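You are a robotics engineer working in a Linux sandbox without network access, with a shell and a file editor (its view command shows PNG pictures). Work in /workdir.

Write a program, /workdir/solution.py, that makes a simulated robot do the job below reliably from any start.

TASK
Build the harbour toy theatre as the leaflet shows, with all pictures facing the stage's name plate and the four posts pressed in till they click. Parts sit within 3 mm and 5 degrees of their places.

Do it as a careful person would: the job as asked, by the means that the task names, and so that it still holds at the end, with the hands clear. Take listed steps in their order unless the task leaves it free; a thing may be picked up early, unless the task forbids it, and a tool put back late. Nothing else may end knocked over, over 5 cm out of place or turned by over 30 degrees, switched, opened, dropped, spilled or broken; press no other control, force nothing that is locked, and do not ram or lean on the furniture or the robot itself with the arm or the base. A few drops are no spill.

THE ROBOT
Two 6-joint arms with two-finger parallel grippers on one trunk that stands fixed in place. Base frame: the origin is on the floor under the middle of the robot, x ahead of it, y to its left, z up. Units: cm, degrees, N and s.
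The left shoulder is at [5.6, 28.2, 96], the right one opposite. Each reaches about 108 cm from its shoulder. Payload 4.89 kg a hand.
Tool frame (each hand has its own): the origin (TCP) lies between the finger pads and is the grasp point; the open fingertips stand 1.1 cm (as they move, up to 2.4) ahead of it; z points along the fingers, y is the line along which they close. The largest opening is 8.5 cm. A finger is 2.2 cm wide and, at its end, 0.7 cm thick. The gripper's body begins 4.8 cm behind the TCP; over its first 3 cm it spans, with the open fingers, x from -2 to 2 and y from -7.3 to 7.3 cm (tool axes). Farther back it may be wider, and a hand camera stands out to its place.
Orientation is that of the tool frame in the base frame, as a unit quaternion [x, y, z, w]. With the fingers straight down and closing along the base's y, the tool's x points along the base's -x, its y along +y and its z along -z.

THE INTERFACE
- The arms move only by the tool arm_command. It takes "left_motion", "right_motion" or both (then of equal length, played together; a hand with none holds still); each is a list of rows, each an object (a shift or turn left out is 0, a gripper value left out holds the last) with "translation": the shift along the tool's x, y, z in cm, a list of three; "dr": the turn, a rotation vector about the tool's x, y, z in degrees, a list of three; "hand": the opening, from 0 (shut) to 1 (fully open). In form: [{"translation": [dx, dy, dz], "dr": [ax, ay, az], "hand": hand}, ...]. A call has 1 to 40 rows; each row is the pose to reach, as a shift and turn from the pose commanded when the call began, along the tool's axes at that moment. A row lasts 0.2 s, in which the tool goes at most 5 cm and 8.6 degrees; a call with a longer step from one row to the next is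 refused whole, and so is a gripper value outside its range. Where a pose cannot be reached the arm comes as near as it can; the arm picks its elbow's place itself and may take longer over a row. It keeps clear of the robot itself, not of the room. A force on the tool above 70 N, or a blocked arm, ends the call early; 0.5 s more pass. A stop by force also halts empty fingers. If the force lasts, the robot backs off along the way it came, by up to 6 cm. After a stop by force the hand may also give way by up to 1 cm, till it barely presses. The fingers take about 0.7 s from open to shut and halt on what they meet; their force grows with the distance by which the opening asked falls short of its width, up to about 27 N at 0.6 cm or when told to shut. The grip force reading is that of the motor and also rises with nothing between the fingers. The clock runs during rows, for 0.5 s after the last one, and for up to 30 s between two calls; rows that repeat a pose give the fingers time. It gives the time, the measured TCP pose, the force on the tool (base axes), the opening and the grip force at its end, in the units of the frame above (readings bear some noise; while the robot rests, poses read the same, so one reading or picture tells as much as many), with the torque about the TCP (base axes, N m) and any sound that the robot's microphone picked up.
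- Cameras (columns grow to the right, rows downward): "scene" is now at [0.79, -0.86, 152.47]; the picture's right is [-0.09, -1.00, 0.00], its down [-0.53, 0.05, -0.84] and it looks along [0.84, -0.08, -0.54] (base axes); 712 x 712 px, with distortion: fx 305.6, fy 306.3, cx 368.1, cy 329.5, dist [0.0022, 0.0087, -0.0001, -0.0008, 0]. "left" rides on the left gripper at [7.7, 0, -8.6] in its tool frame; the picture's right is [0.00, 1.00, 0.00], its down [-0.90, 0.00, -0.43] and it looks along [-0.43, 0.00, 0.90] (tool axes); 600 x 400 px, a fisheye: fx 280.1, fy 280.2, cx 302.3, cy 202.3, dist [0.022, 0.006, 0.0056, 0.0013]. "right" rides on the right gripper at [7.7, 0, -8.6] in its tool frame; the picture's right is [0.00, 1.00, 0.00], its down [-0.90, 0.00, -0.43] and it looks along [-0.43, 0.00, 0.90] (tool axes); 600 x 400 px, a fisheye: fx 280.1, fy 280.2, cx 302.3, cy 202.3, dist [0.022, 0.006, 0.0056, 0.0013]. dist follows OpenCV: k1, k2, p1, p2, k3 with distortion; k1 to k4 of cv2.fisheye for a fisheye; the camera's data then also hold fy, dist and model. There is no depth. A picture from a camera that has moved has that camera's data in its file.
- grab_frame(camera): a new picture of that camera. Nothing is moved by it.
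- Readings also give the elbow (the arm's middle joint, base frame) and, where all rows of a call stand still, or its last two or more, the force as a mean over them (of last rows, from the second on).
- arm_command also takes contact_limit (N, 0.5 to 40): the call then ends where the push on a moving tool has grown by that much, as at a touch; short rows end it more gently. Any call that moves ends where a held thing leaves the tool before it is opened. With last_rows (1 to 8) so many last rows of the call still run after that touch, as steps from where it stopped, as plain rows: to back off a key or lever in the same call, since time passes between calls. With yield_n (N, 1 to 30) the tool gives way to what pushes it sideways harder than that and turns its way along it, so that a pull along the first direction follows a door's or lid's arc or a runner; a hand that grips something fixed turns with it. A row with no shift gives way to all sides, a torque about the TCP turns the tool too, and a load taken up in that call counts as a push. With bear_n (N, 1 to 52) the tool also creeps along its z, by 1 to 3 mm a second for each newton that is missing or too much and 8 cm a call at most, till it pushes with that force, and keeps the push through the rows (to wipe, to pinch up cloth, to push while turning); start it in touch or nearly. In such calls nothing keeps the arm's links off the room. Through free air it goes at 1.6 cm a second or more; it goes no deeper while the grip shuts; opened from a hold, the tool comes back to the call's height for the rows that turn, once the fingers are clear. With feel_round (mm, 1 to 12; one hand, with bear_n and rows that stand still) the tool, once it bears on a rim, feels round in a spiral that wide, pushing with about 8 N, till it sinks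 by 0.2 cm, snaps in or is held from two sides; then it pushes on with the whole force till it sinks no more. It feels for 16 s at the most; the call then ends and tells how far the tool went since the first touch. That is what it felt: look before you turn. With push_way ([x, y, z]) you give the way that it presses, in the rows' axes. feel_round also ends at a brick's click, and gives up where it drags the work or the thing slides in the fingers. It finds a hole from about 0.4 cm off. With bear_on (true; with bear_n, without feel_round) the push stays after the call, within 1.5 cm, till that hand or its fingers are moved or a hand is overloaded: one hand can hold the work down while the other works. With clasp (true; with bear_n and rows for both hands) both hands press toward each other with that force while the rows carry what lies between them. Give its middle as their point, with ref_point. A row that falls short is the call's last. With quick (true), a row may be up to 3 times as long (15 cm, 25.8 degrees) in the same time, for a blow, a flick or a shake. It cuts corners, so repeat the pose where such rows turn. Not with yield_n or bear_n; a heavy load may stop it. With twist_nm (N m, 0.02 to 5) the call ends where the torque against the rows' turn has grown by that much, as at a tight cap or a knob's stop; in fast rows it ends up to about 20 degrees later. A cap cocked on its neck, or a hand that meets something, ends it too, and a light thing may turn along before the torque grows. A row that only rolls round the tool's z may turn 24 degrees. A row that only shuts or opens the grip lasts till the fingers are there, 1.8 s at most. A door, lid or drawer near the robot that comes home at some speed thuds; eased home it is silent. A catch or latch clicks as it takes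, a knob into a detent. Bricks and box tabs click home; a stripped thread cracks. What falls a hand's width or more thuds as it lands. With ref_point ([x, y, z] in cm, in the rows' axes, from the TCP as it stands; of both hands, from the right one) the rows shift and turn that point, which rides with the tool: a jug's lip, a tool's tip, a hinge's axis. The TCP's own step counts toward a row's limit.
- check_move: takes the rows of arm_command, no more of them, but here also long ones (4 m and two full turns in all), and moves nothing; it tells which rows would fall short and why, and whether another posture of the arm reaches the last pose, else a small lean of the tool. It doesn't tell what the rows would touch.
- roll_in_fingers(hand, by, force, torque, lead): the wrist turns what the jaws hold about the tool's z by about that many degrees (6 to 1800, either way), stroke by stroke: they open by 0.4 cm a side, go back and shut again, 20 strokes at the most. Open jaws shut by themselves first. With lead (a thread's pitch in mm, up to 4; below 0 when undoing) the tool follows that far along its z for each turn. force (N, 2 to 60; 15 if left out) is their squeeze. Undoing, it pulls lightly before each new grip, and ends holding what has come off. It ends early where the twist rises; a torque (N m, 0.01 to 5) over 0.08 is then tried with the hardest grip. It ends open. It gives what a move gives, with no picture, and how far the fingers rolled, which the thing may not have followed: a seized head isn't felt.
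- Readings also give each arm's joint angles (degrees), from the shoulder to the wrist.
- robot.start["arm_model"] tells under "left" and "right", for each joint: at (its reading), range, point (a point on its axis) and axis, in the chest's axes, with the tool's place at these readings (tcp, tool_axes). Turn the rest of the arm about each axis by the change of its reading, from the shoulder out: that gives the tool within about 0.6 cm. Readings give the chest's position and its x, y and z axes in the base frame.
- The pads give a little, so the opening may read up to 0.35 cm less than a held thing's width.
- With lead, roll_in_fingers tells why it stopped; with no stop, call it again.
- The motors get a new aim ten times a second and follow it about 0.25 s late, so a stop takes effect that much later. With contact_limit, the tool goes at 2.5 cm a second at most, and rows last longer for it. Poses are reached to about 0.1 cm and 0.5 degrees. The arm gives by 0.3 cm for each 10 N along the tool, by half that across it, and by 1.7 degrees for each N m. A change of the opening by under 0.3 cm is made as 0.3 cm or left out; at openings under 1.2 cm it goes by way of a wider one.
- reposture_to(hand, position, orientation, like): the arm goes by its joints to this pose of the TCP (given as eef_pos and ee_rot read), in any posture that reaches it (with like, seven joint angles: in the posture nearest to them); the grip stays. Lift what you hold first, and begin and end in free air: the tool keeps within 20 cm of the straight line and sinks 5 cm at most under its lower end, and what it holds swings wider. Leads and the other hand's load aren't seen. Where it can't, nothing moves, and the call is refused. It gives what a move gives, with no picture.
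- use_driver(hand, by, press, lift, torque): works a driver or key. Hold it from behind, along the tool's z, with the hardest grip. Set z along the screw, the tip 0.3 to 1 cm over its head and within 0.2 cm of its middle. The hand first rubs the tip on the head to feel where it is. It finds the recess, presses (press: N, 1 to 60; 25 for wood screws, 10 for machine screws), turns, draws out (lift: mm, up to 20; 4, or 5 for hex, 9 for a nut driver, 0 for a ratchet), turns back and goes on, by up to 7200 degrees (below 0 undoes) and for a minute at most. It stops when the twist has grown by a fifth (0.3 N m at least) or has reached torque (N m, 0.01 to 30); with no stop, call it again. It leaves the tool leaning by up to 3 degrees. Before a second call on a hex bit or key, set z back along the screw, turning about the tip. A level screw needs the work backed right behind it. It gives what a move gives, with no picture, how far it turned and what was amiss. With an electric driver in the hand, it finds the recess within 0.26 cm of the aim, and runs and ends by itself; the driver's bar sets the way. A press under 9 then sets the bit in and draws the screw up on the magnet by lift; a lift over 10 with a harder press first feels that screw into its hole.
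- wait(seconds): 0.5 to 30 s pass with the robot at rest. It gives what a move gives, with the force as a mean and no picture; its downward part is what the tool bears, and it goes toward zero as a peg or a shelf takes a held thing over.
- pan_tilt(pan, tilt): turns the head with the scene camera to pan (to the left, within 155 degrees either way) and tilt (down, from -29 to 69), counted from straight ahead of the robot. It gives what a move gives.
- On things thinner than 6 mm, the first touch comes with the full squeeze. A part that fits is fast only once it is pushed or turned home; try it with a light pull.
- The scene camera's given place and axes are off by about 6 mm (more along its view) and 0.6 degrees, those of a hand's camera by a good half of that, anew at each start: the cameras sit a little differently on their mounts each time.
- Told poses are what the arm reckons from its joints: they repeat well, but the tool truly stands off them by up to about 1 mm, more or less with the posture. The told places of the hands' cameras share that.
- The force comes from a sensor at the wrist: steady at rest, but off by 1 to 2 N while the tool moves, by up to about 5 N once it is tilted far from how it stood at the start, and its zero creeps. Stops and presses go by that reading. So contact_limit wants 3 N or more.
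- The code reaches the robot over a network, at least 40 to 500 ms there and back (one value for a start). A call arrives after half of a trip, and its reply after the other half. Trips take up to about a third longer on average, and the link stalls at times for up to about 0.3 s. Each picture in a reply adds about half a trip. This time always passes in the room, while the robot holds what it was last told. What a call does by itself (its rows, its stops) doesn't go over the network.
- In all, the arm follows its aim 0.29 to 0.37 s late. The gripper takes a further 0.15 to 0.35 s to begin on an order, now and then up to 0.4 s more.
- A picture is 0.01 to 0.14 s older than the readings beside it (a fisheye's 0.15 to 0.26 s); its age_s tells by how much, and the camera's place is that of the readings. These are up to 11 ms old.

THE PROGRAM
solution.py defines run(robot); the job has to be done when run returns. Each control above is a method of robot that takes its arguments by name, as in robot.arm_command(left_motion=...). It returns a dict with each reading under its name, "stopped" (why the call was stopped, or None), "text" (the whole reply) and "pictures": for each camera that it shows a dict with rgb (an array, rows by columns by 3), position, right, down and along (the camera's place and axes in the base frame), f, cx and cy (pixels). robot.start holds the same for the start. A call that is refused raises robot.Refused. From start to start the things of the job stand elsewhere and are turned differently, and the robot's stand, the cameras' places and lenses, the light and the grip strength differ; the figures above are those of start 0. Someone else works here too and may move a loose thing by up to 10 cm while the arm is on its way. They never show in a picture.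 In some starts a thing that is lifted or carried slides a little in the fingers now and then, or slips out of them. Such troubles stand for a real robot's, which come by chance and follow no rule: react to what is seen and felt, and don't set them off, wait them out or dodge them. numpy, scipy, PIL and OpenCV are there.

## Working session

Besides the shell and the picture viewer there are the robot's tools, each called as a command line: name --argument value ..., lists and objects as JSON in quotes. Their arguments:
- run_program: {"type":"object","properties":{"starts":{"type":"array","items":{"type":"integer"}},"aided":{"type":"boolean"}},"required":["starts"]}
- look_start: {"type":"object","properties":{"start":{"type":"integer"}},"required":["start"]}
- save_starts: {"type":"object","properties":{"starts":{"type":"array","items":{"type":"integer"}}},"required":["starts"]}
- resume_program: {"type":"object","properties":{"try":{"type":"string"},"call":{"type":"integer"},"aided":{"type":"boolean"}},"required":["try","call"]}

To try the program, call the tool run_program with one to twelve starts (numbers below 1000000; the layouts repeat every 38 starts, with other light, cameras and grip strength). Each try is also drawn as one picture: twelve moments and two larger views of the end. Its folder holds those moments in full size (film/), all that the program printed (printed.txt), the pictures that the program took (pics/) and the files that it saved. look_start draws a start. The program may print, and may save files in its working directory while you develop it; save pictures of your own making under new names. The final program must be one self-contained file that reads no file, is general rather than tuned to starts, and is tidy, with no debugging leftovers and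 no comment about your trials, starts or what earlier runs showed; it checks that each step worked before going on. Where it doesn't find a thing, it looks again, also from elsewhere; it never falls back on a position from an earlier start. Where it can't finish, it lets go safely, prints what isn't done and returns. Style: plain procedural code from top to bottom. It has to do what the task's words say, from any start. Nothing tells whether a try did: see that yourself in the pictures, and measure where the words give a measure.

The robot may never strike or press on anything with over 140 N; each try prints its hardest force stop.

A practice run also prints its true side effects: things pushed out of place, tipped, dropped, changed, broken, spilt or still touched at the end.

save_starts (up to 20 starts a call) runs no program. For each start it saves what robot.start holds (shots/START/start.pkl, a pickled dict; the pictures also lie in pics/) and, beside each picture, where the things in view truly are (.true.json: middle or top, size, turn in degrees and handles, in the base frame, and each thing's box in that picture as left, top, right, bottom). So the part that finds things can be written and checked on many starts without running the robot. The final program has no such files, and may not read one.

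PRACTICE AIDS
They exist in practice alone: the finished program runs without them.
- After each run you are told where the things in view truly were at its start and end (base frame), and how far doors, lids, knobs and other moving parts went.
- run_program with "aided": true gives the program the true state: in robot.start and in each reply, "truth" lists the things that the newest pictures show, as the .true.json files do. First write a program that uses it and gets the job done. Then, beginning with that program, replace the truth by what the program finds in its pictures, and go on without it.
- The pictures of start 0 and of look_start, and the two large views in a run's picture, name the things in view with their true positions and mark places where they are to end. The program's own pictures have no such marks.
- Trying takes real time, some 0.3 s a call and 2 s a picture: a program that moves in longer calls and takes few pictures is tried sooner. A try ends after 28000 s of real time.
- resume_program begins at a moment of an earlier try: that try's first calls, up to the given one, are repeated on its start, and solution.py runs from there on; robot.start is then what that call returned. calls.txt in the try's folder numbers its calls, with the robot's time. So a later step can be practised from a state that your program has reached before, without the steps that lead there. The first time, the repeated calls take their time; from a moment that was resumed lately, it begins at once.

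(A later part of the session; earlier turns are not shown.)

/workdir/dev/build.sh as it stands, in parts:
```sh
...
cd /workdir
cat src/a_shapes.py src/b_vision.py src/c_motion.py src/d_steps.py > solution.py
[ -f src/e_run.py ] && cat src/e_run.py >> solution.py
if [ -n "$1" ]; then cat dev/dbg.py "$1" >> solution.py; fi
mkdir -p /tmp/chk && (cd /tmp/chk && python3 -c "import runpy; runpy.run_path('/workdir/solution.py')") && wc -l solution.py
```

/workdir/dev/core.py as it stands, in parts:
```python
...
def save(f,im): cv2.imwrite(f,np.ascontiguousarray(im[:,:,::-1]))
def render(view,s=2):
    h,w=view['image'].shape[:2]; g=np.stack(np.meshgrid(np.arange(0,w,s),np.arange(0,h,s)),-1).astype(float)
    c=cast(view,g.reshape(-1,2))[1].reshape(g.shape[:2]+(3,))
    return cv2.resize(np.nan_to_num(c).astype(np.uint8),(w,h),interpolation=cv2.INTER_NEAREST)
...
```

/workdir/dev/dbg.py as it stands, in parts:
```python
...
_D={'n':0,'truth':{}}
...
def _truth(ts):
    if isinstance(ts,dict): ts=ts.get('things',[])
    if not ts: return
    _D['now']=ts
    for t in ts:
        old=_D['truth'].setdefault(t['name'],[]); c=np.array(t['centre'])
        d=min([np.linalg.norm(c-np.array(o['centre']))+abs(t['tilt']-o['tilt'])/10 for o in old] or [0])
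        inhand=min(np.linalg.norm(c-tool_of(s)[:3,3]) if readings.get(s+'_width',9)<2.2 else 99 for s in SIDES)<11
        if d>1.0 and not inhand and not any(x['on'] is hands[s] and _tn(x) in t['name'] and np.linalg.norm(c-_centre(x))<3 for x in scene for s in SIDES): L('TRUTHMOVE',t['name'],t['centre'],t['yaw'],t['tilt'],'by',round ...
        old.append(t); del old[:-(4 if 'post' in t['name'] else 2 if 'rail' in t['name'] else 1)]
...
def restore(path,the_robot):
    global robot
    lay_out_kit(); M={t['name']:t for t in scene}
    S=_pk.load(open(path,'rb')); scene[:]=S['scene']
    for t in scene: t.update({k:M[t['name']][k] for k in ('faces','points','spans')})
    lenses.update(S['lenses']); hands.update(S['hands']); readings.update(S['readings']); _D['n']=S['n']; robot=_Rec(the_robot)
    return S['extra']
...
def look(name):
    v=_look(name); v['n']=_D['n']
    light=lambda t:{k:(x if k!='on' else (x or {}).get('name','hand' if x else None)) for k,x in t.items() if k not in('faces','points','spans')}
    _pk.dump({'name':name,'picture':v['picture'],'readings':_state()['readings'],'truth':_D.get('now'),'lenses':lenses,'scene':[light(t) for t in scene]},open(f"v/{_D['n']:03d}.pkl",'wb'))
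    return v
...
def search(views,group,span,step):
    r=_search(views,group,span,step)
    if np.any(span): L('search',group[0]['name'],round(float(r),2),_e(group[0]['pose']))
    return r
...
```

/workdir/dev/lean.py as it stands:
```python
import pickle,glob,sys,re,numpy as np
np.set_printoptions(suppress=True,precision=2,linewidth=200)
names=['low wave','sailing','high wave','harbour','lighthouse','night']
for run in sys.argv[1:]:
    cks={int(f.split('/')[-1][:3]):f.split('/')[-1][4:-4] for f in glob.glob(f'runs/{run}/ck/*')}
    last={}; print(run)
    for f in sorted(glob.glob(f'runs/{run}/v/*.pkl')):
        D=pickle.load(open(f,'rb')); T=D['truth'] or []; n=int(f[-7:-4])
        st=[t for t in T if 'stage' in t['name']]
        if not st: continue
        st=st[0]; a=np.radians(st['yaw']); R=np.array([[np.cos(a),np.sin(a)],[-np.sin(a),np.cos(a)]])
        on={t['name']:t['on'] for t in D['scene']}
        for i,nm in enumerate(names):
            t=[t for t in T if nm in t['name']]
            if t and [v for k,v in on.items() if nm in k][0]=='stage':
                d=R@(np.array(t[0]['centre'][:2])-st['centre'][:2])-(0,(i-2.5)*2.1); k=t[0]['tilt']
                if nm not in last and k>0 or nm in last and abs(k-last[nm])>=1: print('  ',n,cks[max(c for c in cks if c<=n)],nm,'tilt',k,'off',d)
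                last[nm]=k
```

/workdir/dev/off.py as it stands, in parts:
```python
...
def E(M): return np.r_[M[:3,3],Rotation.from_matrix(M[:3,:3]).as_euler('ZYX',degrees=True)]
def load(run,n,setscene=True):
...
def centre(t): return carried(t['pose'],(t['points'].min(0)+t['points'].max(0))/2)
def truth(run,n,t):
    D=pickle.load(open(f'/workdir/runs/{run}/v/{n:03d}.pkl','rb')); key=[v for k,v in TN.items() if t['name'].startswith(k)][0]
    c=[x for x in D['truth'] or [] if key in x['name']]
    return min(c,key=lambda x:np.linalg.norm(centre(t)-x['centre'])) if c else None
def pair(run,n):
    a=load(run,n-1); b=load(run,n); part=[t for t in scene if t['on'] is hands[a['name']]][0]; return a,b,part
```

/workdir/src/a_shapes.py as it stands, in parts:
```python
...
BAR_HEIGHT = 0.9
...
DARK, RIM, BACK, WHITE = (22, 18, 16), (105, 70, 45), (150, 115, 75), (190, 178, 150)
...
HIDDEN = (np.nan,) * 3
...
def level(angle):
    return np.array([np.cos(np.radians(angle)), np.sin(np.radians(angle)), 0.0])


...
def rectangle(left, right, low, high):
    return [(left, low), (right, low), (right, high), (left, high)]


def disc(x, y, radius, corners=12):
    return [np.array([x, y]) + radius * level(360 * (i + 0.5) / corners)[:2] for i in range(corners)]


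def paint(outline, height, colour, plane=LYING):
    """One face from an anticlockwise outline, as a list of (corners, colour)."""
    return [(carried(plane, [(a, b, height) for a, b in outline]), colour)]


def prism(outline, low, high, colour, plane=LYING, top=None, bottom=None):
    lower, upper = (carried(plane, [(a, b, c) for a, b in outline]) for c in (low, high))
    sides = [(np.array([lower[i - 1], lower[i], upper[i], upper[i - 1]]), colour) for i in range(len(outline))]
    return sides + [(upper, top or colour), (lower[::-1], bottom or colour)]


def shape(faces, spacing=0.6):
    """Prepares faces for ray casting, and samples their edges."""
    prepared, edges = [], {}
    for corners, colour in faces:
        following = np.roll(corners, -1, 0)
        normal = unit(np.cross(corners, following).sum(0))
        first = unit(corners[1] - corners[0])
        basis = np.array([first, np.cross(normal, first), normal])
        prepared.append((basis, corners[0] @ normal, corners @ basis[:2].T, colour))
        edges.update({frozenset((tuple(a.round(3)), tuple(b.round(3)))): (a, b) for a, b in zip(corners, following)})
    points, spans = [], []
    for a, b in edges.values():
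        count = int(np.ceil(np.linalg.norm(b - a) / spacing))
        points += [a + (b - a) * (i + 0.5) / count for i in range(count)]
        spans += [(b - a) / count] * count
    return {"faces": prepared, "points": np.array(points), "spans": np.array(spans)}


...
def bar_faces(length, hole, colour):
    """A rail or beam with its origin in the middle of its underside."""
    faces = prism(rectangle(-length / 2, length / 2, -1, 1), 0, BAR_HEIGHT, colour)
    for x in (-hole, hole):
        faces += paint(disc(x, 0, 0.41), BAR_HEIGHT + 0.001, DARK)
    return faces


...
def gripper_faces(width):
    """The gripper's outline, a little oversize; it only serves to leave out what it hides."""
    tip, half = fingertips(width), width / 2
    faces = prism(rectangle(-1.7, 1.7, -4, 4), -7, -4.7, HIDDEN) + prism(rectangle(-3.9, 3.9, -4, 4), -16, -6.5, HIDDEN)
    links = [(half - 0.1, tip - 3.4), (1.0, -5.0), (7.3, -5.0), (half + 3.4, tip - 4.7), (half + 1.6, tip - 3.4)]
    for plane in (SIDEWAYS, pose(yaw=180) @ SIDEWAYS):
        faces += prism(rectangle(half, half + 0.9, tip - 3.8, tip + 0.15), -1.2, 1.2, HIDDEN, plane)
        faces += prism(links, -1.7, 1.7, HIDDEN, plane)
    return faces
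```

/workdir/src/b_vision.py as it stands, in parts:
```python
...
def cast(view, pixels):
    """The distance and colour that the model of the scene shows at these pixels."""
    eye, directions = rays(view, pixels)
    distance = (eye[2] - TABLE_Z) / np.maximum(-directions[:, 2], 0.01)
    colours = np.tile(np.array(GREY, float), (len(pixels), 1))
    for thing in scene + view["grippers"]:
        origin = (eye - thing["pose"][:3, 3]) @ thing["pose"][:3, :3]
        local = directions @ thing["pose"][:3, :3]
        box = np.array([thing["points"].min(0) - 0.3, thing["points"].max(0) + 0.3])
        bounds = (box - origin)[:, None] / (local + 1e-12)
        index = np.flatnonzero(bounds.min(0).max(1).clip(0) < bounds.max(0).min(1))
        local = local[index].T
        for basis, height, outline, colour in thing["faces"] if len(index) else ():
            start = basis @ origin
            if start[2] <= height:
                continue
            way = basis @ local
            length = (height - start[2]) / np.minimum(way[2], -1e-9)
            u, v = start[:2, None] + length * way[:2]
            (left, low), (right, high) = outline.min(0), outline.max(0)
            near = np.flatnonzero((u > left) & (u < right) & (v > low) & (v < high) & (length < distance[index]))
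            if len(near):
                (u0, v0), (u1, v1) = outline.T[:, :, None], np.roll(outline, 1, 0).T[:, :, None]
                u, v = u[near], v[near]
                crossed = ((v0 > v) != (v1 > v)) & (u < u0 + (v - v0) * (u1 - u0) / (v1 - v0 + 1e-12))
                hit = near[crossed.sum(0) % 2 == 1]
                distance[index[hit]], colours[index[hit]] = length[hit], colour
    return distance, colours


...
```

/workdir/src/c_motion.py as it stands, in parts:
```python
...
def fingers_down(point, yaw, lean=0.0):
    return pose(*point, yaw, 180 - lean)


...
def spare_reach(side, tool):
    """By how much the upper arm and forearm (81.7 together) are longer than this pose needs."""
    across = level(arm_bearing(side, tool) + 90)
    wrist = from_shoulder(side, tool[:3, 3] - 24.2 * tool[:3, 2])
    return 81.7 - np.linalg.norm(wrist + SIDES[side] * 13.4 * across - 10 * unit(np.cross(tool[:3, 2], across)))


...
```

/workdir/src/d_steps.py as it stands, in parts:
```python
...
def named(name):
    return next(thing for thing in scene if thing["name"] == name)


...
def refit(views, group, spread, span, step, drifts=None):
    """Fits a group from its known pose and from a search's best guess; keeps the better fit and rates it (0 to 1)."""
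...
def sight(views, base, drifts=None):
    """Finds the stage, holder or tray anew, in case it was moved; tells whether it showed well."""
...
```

View /workdir/dev/o.png

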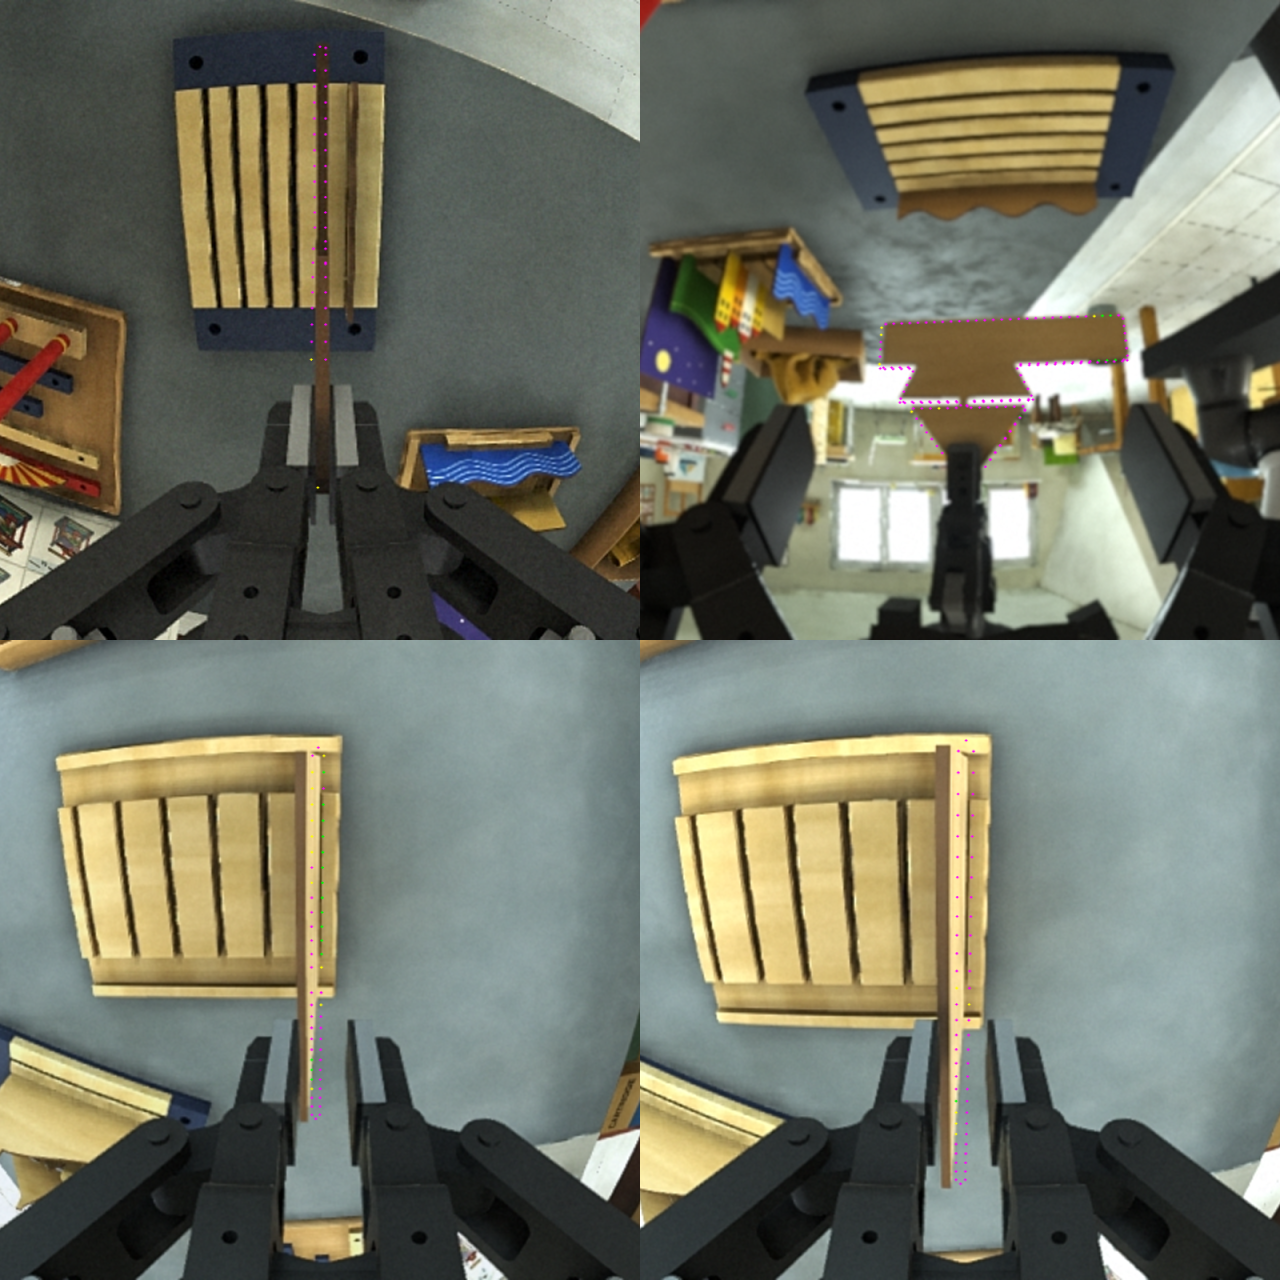

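```bash
cd /workdir && python3 dev/lean.py 018_start{0,1,3,5,6,7} 019_start{12,15,18}; for s in 9 11 17 14 16; do echo == $s; grep -B22 "PLACED night" runs/019_start$s/log.txt | grep -E "arm_command|measure|push_home" | cut -c1-200; done; grep -A14 "start_in (True, 'night" runs/019_start11/log.txt | grep arm_command | cut -c1-200
```

```text
018_start0
018_start1
018_start3
018_start5
018_start6
018_start7
   154 2_set_flat sailing tilt 3 off [-0.11 -0.34]
   314 10_set_post sailing tilt 0 off [-0.1   0.07]
019_start12
   276 9_set_post night tilt 3 off [0.01 0.41]
019_start15
019_start18
== 9
[231] measure ('MEAS', 'night sky', 'off', ([-0.12, -0.02,  1.97,  0.06,  0.14, -0.06]), 'inhand', ([ 0.04, -0.01,  0.17,  0.  ,  0.33, -0.  ]))
[232] arm_command l {} [69.66, -2.75, 89.84] F [0.32, -0.48, -0.48] w 0.41    HELD [-0.   0.  -0.2] tilt 0 t 542.9
[233] arm_command l {} [69.63, -2.89, 89.04] F [-0.21, -0.24, -0.48] w 0.41    HELD [-0.1  0.1 -0.2] tilt 0 t 545.6
[234] arm_command l {} [69.65, -2.9, 88.46] F [-0.44, 0.21, 5.97] w 0.41    HELD [-0.1  0.1 -0.2] tilt 0 t 547.5
[235] arm_command l {} [69.65, -2.9, 88.46] F [-0.08, -0.25, 2.76] w 0.41    HELD [-0.1  0.1 -0.2] tilt 0 t 549.1
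[237] measure ('MEAS', 'night sky', 'off', ([ 0.06,  0.04,  0.08,  0.02, -0.13, -0.04]), 'inhand', ([ 0.06, -0.  ,  0.11, -0.  ,  0.05, -0.  ]))
[237] push_home (True, 'night sky', 'off', ([ 0.06,  0.04,  0.08,  0.02, -0.13, -0.04]), 'F', [-0.08, -0.25, 2.76])
[238] arm_command l {} [69.66, -2.87, 88.35] F [0.44, -0.3, 0.6] w 1.39    HELD [-0.1 -0.3 -0. ] tilt 2 t 554.4
[239] arm_command l {} [69.62, -2.86, 93.36] F [0.24, -0.45, -0.66] w 1.39    t 556.6
== 11
[243] measure ('MEAS', 'night sky', 'off', ([-0.37,  0.07,  2.14,  0.18,  0.88,  0.11]), 'inhand', ([-0.12,  0.05,  0.27, -0.01,  0.43, -0.01]))
[244] arm_command l {} [68.38, -1.45, 89.69] F [0.56, -0.2, -0.97] w 0.38    HELD [ 0.  -0.  -0.2] tilt 0 t 499.4
[245] arm_command l {} [68.5, -1.52, 88.88] F [0.62, 0.19, -0.78] w 0.38    HELD [ 0.  -0.  -0.2] tilt 0 t 501.9
[246] arm_command l {} [68.52, -1.54, 88.39] F [-0.19, 0.53, 6.39] w 0.38    HELD [ 0.  -0.1 -0.2] tilt 0 t 503.6
[247] arm_command l {} [68.52, -1.54, 88.39] F [0.26, 0.21, 2.17] w 0.38    HELD [ 0.  -0.1 -0.2] tilt 0 t 505.1
[249] measure ('MEAS', 'night sky', 'off', ([-0.04,  0.04,  0.13, -0.28,  0.45,  0.1 ]), 'inhand', ([-0.17,  0.04,  0.22, -0.01,  0.53, -0.01]))
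[249] push_home (True, 'night sky', 'off', ([-0.04,  0.04,  0.13, -0.28,  0.45,  0.1 ]), 'F', [0.26, 0.21, 2.17])
[250] arm_command l {} [68.5, -1.54, 88.39] F [0.42, -0.02, -0.33] w 1.4    HELD [-0.  -0.3 -0.2] tilt 2 t 509.7
[251] arm_command l {} [68.46, -1.51, 93.23] F [0.4, -0.37, -0.56] w 1.4    t 511.8
== 17
[232] measure ('MEAS', 'night sky', 'off', ([ 0.04,  0.04,  1.91,  0.07, -0.02, -0.25]), 'inhand', ([-0.08, -0.01,  0.02,  0.01,  0.23, -0.01]))
[233] arm_command l {} [63.43, -6.03, 89.95] F [0.45, 0.42, -0.35] w 0.4    HELD [ 0.1 -0.  -0. ] tilt 0 t 613.4
[234] arm_command l {} [63.56, -5.95, 89.16] F [0.26, 0.25, -0.4] w 0.4    HELD [ 0.1 -0.  -0. ] tilt 0 t 616.3
[235] arm_command l {} [63.57, -5.97, 88.44] F [-0.48, 0.63, 4.25] w 0.4    HELD [ 0.1  0.1 -0. ] tilt 0 t 618.4
[236] arm_command l {} [63.57, -5.97, 88.44] F [0.05, 0.42, 0.8] w 0.4    HELD [ 0.1  0.1 -0. ] tilt 0 t 620.2
[238] measure ('MEAS', 'night sky', 'off', ([-0.08, -0.04,  0.02,  0.06,  0.13,  0.33]), 'inhand', ([-0.05, -0.04,  0.04,  0.02,  0.28, -0.02]))
[238] push_home (True, 'night sky', 'off', ([-0.08, -0.04,  0.02,  0.06,  0.13,  0.33]), 'F', [0.05, 0.42, 0.8])
[239] arm_command l {} [63.57, -5.97, 88.44] F [0.3, 0.29, 0.39] w 1.41    HELD [ 0.   0.3 -0. ] tilt 2 t 626.0
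[240] arm_command l {} [63.53, -5.95, 93.42] F [0.37, 0.17, -0.16] w 1.41    t 628.4
== 14
[239] measure ('MEAS', 'night sky', 'off', ([-0.03, -0.01,  1.86,  0.  , -0.02,  0.4 ]), 'inhand', ([-0.08, -0.08, -0.07,  0.02,  0.41, -0.02]))
[240] arm_command l {} [67.43, -7.42, 90.02] F [0.24, 0.45, -0.66] w 0.41    HELD [-0.   0.1  0.1] tilt 0 t 504.1
[241] arm_command l {} [67.3, -7.42, 89.17] F [-0.26, 0.34, -0.43] w 0.41    HELD [-0.   0.1  0. ] tilt 0 t 506.5
[242] arm_command l {} [67.31, -7.42, 88.45] F [-0.54, -0.21, 2.15] w 0.41    HELD [-0.   0.1  0.1] tilt 0 t 508.2
[244] measure ('MEAS', 'night sky', 'off', ([ 0.04, -0.01, -0.02,  0.02,  0.1 , -0.07]), 'inhand', ([-0.06, -0.05, -0.06,  0.02,  0.38, -0.01]))
[244] push_home (True, 'night sky', 'off', ([ 0.04, -0.01, -0.02,  0.02,  0.1 , -0.07]), 'F', [-0.54, -0.21, 2.15])
[245] arm_command l {} [67.31, -7.42, 88.37] F [-0.15, -0.02, 0.57] w 1.39    HELD [0.  0.3 0.1] tilt 2 t 512.3
[246] arm_command l {} [67.31, -7.43, 93.34] F [-0.46, -0.06, -0.04] w 1.39    t 514.3
== 16
[237] measure ('MEAS', 'night sky', 'off', ([-0.11, -0.01,  1.99,  0.28,  0.05, -0.18]), 'inhand', ([ 0.  , -0.01,  0.04,  0.  , -0.33,  0.01]))
[238] arm_command l {} [62.58, 1.87, 89.82] F [0.08, 0.53, -0.35] w 0.4    HELD [ 0.  0. -0.] tilt 0 t 534.9
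[239] arm_command l {} [62.6, 1.96, 89.05] F [0.36, 0.45, 0.07] w 0.4    HELD [-0.  0. -0.] tilt 1 t 537.4
[240] arm_command l {} [62.58, 1.94, 88.49] F [-1.72, -0.2, 5.8] w 0.4    HELD [-0.   0.  -0.1] tilt 0 t 539.1
[241] arm_command l {} [62.57, 1.99, 88.5] F [-0.79, -0.78, 2.76] w 0.4    HELD [-0.   0.  -0.1] tilt 1 t 540.7
[243] measure ('MEAS', 'night sky', 'off', ([ 0.04,  0.  ,  0.13, -0.46,  0.1 ,  0.15]), 'inhand', ([-0.01,  0.02,  0.08, -0.  , -0.25, -0.  ]))
[243] push_home (True, 'night sky', 'off', ([ 0.04,  0.  ,  0.13, -0.46,  0.1 ,  0.15]), 'F', [-0.79, -0.78, 2.76])
[244] arm_command l {} [62.55, 1.99, 88.39] F [-0.02, 0.56, 0.92] w 1.4    HELD [ 0.   0.2 -0. ] tilt 3 t 544.9
[245] arm_command l {} [62.63, 1.99, 93.41] F [0.16, 0.85, 0.04] w 1.4    t 547.0
[246] arm_command l {} [68.52, -1.54, 88.39] F [-0.19, 0.53, 6.39] w 0.38    HELD [ 0.  -0.1 -0.2] tilt 0 t 503.6
[247] arm_command l {} [68.52, -1.54, 88.39] F [0.26, 0.21, 2.17] w 0.38    HELD [ 0.  -0.1 -0.2] tilt 0 t 505.1
```

```bash
cd /workdir && cat > dev/t10.py <<'EOF'
exec(open('/workdir/dev/off.py').read())
import re
for run in sys.argv[1:]:
  seen=set()
  for l in open(f'/workdir/runs/{run}/log.txt'):
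    m=re.search(r"\] align \(\[(\d+)\], \[\('(low wave|sailing boat|high wave|harbour houses|lighthouse hill|night sky|post 1|post 4)'",l)
    if m and m[1] not in seen:
        seen.add(m[1]); n=int(m[1]); v=load(run,n); part=named(m[2]); sight([v],part['on']); base=part['on']
        post='post' in m[2]
        r=refit([v],[part],(0.1,0.05,0.03,1.5,1.5 if post else 0.1,0.2),(0,0,0,3.5,3.5*post,0),0.15)
        t=truth(run,n,part); d=(centre(part)-t['centre'])@part['pose'][:3,:3]
        print(run[4:],n,m[2][:8].ljust(8),round(float(r),2),'roll',E(part['pose'])[4:],'true tilt',t['tilt'],'err',d[:2])
EOF
(python3 dev/t10.py 019_start13 019_start20 > /tmp/a.txt & python3 dev/t10.py 019_start9 019_start17 > /tmp/b.txt; wait); cat /tmp/a.txt /tmp/b.txt
```

```text
start13 76 low wave 0.43 roll [0.08 1.21] true tilt 0 err [ 0.01 -0.12]
start13 78 low wave 0.18 roll [0.23 1.14] true tilt 0 err [-0.04 -0.2 ]
start13 105 sailing  0.22 roll [ 0.28 -0.79] true tilt 0 err [-0.03  0.05]
start13 107 sailing  0.24 roll [ 0.34 -0.44] true tilt 0 err [0.03 0.06]
start13 134 high wav 0.56 roll [0.12 0.08] true tilt 0 err [ 0.06 -0.16]
start13 136 high wav 0.57 roll [ 0.03 -0.2 ] true tilt 0 err [ 0.1  -0.16]
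start13 163 harbour  0.62 roll [ 0.28 -0.13] true tilt 0 err [ 0.07 -0.06]
start13 165 harbour  0.62 roll [0.17 0.03] true tilt 0 err [ 0.11 -0.07]
start13 201 lighthou 0.47 roll [0.01 0.07] true tilt 0 err [-0.09 -0.1 ]
start13 203 lighthou 0.45 roll [-0.1   0.63] true tilt 0 err [-0.1  -0.12]
start13 230 night sk 0.27 roll [0.08 0.63] true tilt 3 err [-0.01  0.29]
start13 232 night sk 0.71 roll [0.1  3.07] true tilt 3 err [0.11 0.  ]
start20 70 low wave 0.62 roll [-0.35  0.44] true tilt 0 err [ 0.03 -0.05]
start20 72 low wave 0.44 roll [-0.34 -0.78] true tilt 0 err [-0.07 -0.11]
start20 99 sailing  0.26 roll [-0.39 -1.16] true tilt 0 err [0.09 0.18]
start20 101 sailing  0.36 roll [-0.31 -0.17] true tilt 0 err [-0.01  0.04]
start20 128 high wav 0.58 roll [-0.39 -0.13] true tilt 0 err [0.16 0.07]
start20 130 high wav 0.68 roll [-0.79  0.15] true tilt 0 err [0.01 0.06]
start20 157 harbour  0.63 roll [-0.32  0.13] true tilt 0 err [0.12 0.06]
start20 159 harbour  0.68 roll [-0.33  0.37] true tilt 0 err [0.04 0.03]
start20 194 lighthou 0.54 roll [-0.06  0.17] true tilt 0 err [0.08 0.04]
start20 196 lighthou 0.58 roll [-0.2   0.08] true tilt 0 err [0.01 0.01]
start20 223 night sk 0.19 roll [-0.13  5.24] true tilt 3 err [ 0.02 -1.04]
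start20 225 night sk 0.13 roll [-0.09  4.61] true tilt 3 err [ 0.02 -0.92]
start9 70 low wave 0.5 roll [0.14 0.09] true tilt 0 err [-0.19 -0.15]
start9 72 low wave 0.33 roll [0.55 0.7 ] true tilt 0 err [-0.23 -0.07]
start9 99 sailing  0.26 roll [ 0.37 -0.04] true tilt 0 err [-0.21  0.03]
start9 101 sailing  0.34 roll [ 0.25 -0.05] true tilt 0 err [-0.1   0.03]
start9 129 high wav 0.51 roll [ 0.11 -0.13] true tilt 0 err [-0.05 -0.04]
start9 131 high wav 0.53 roll [-0.15 -0.23] true tilt 0 err [-0.04 -0.06]
start9 158 harbour  0.72 roll [ 0.28 -0.12] true tilt 0 err [-0.01 -0.07]
start9 160 harbour  0.68 roll [ 0.11 -0.1 ] true tilt 0 err [ 0.01 -0.07]
start9 187 lighthou 0.48 roll [ 0.23 -0.17] true tilt 0 err [-0.16 -0.01]
start9 189 lighthou 0.5 roll [ 0.29 -0.13] true tilt 0 err [-0.11  0.01]
start9 215 night sk 0.68 roll [0.09 0.  ] true tilt 0 err [-0.01 -0.03]
start9 217 night sk 0.78 roll [0.11 0.02] true tilt 0 err [ 0.   -0.02]
start9 246 post 1   0.81 roll [ 0.14 -0.36] true tilt 0 err [-0.12  0.01]
start9 248 post 1   0.81 roll [-0.06 -0.36] true tilt 0 err [-0.09  0.02]
start9 330 post 4   0.84 roll [-0.41 -0.34] true tilt 0 err [-0.09 -0.04]
start9 332 post 4   0.84 roll [-0.39 -0.3 ] true tilt 0 err [-0.06 -0.02]
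start17 70 low wave 0.34 roll [-0.24  1.53] true tilt 0 err [-0.   -0.09]
start17 72 low wave 0.21 roll [-0.28  4.12] true tilt 0 err [-0.07 -0.32]
start17 99 sailing  0.16 roll [-0.38 -1.99] true tilt 0 err [-0.05  0.14]
start17 101 sailing  0.22 roll [-0.26  2.6 ] true tilt 0 err [-0.14 -0.25]
start17 129 high wav 0.55 roll [-0.42  0.71] true tilt 0 err [ 0.04 -0.13]
start17 131 high wav 0.45 roll [-0.7  -0.38] true tilt 0 err [-0.   -0.02]
start17 158 harbour  0.62 roll [-0.3  -0.05] true tilt 0 err [0.04 0.03]
start17 160 harbour  0.65 roll [-0.35  0.11] true tilt 0 err [-0.    0.03]
start17 187 lighthou 0.4 roll [-0.04 -0.03] true tilt 0 err [ 0.01 -0.04]
start17 189 lighthou 0.47 roll [-0.13 -0.15] true tilt 0 err [-0.03 -0.04]
start17 216 night sk 0.44 roll [-0.11  0.12] true tilt 0 err [ 0.03 -0.  ]
start17 218 night sk 0.42 roll [-0.19  0.05] true tilt 0 err [-0.08 -0.01]
start17 247 post 1   0.81 roll [ 0.12 -0.19] true tilt 0 err [-0.1  -0.03]
start17 249 post 1   0.81 roll [-0.04 -0.12] true tilt 0 err [-0.09 -0.01]
start17 331 post 4   0.84 roll [-0.29 -0.27] true tilt 0 err [-0.08 -0.14]
start17 333 post 4   0.84 roll [-0.3  -0.18] true tilt 0 err [-0.09 -0.11]
```

```bash
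cd /workdir && cp -r src src_019 && python3 - <<'EOF'
def sub(path, old, new, count=1):
    s=open(path).read(); assert old in s, old; open(path,'w').write(s.replace(old,new,count))
A='src/a_shapes.py'; B='src/b_vision.py'
sub(A,'''def shape(faces, spacing=0.6):
    """Prepares faces for ray casting, and samples their edges."""
    prepared, edges = [], {}
''','''def inside(outline, u, v):
    (u0, v0), (u1, v1) = outline.T[:, :, None], np.roll(outline, 1, 0).T[:, :, None]
    return (((v0 > v) != (v1 > v)) & (u < u0 + (v - v0) * (u1 - u0) / (v1 - v0 + 1e-12))).sum(0) % 2 == 1


def skin_of(face, spacing):
    """Rows of points spread over a face, each with its outward normal times its area, and its colour."""
    basis, height, outline, colour = face
    counts = np.ceil(np.ptp(outline, axis=0) / spacing).clip(1).astype(int)
    cell = np.ptp(outline, axis=0) / counts
    grid = outline.min(0) + (np.indices(counts).reshape(2, -1).T + 0.5) * cell
    points = grid[inside(outline, *grid.T)] @ basis[:2] + height * basis[2]
    return np.c_[points, np.tile(np.r_[basis[2] * cell.prod(), colour], (len(points), 1))]


def shape(faces, spacing=0.6):
    """Prepares faces for ray casting, and samples them and their edges."""
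    prepared, edges = [], {}
''')
sub(A,'''    return {"faces": prepared, "points": np.array(points), "spans": np.array(spans)}''','''    skin = np.concatenate([skin_of(face, spacing) for face in prepared])
    return {"faces": prepared, "points": np.array(points), "spans": np.array(spans), "skin": skin}''')
sub(A,'''    for x in (-hole, hole):
        faces += paint(disc(x, 0, 0.41), BAR_HEIGHT + 0.001, DARK)
''','''    for x in (-hole, hole):
        faces += prism(disc(x, 0, 0.41), -0.001, BAR_HEIGHT + 0.001, DARK)[-2:]
''')
sub(A,'''    links = [''','''    faces += prism(rectangle(6, 10, -2.2, 2.2), -12.5, -8.2, HIDDEN)
    links = [''')
sub(B,'''                (u0, v0), (u1, v1) = outline.T[:, :, None], np.roll(outline, 1, 0).T[:, :, None]
                u, v = u[near], v[near]
                crossed = ((v0 > v) != (v1 > v)) & (u < u0 + (v - v0) * (u1 - u0) / (v1 - v0 + 1e-12))
                hit = near[crossed.sum(0) % 2 == 1]
''','''                hit = near[inside(outline, u[near], v[near])]
''')
sub('dev/dbg.py',"('faces','points','spans')})","('faces','points','spans','skin')})")
sub('dev/dbg.py',"not in('faces','points','spans')}","not in('faces','points','spans','skin','views')}")
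sub('dev/dbg.py',"    for t in ts:\n","    ts=_D['now']=[t for t in ts if 'tilt' in t]\n    for t in ts:\n")
EOF
cat > dev/t11.py <<'EOF'
exec(open('/workdir/dev/off.py').read())
a,b,part=pair('019_start10',112)
ims=[]
for v in (b,load('018_start6',241)):
    if v is b: load('019_start10',112)
    else: v=load('018_start6',241)
    r=render(v,1); im=v['picture']['rgb'].copy(); m=(r.sum(2)==0).astype(np.uint8)
    im[cv2.morphologyEx(m,cv2.MORPH_GRADIENT,np.ones((2,2),np.uint8))>0]=(255,0,255); ims.append(im)
save('/workdir/dev/o.png',cv2.resize(np.hstack(ims),None,fx=1.5,fy=1.5))
for t in scene: print(t['name'],len(t['skin']),len(t['points']),end='; ')
for z in (77,85,92,99,105,112):
    print(z,max(d for d in np.arange(60,110,.5) if spare_reach('left',fingers_down(np.array([6,42,z])+d*level(-35),0))>0.3))
EOF
python3 dev/t11.py
```

```text
stage 4664 924; holder 4886 996; high wave 723 613; low wave 499 503; harbour houses 1199 410; sailing boat 802 388; lighthouse hill 1101 432; night sky 1639 248; tray 6864 1186; post 1 466 516; post 2 466 516; post 3 466 516; post 4 466 516; rail 1 332 172; rail 2 332 172; plain beam 536 240; sunburst beam 880 393; 77 92.0
85 91.0
92 89.5
99 87.5
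105 85.0
112 81.5
```

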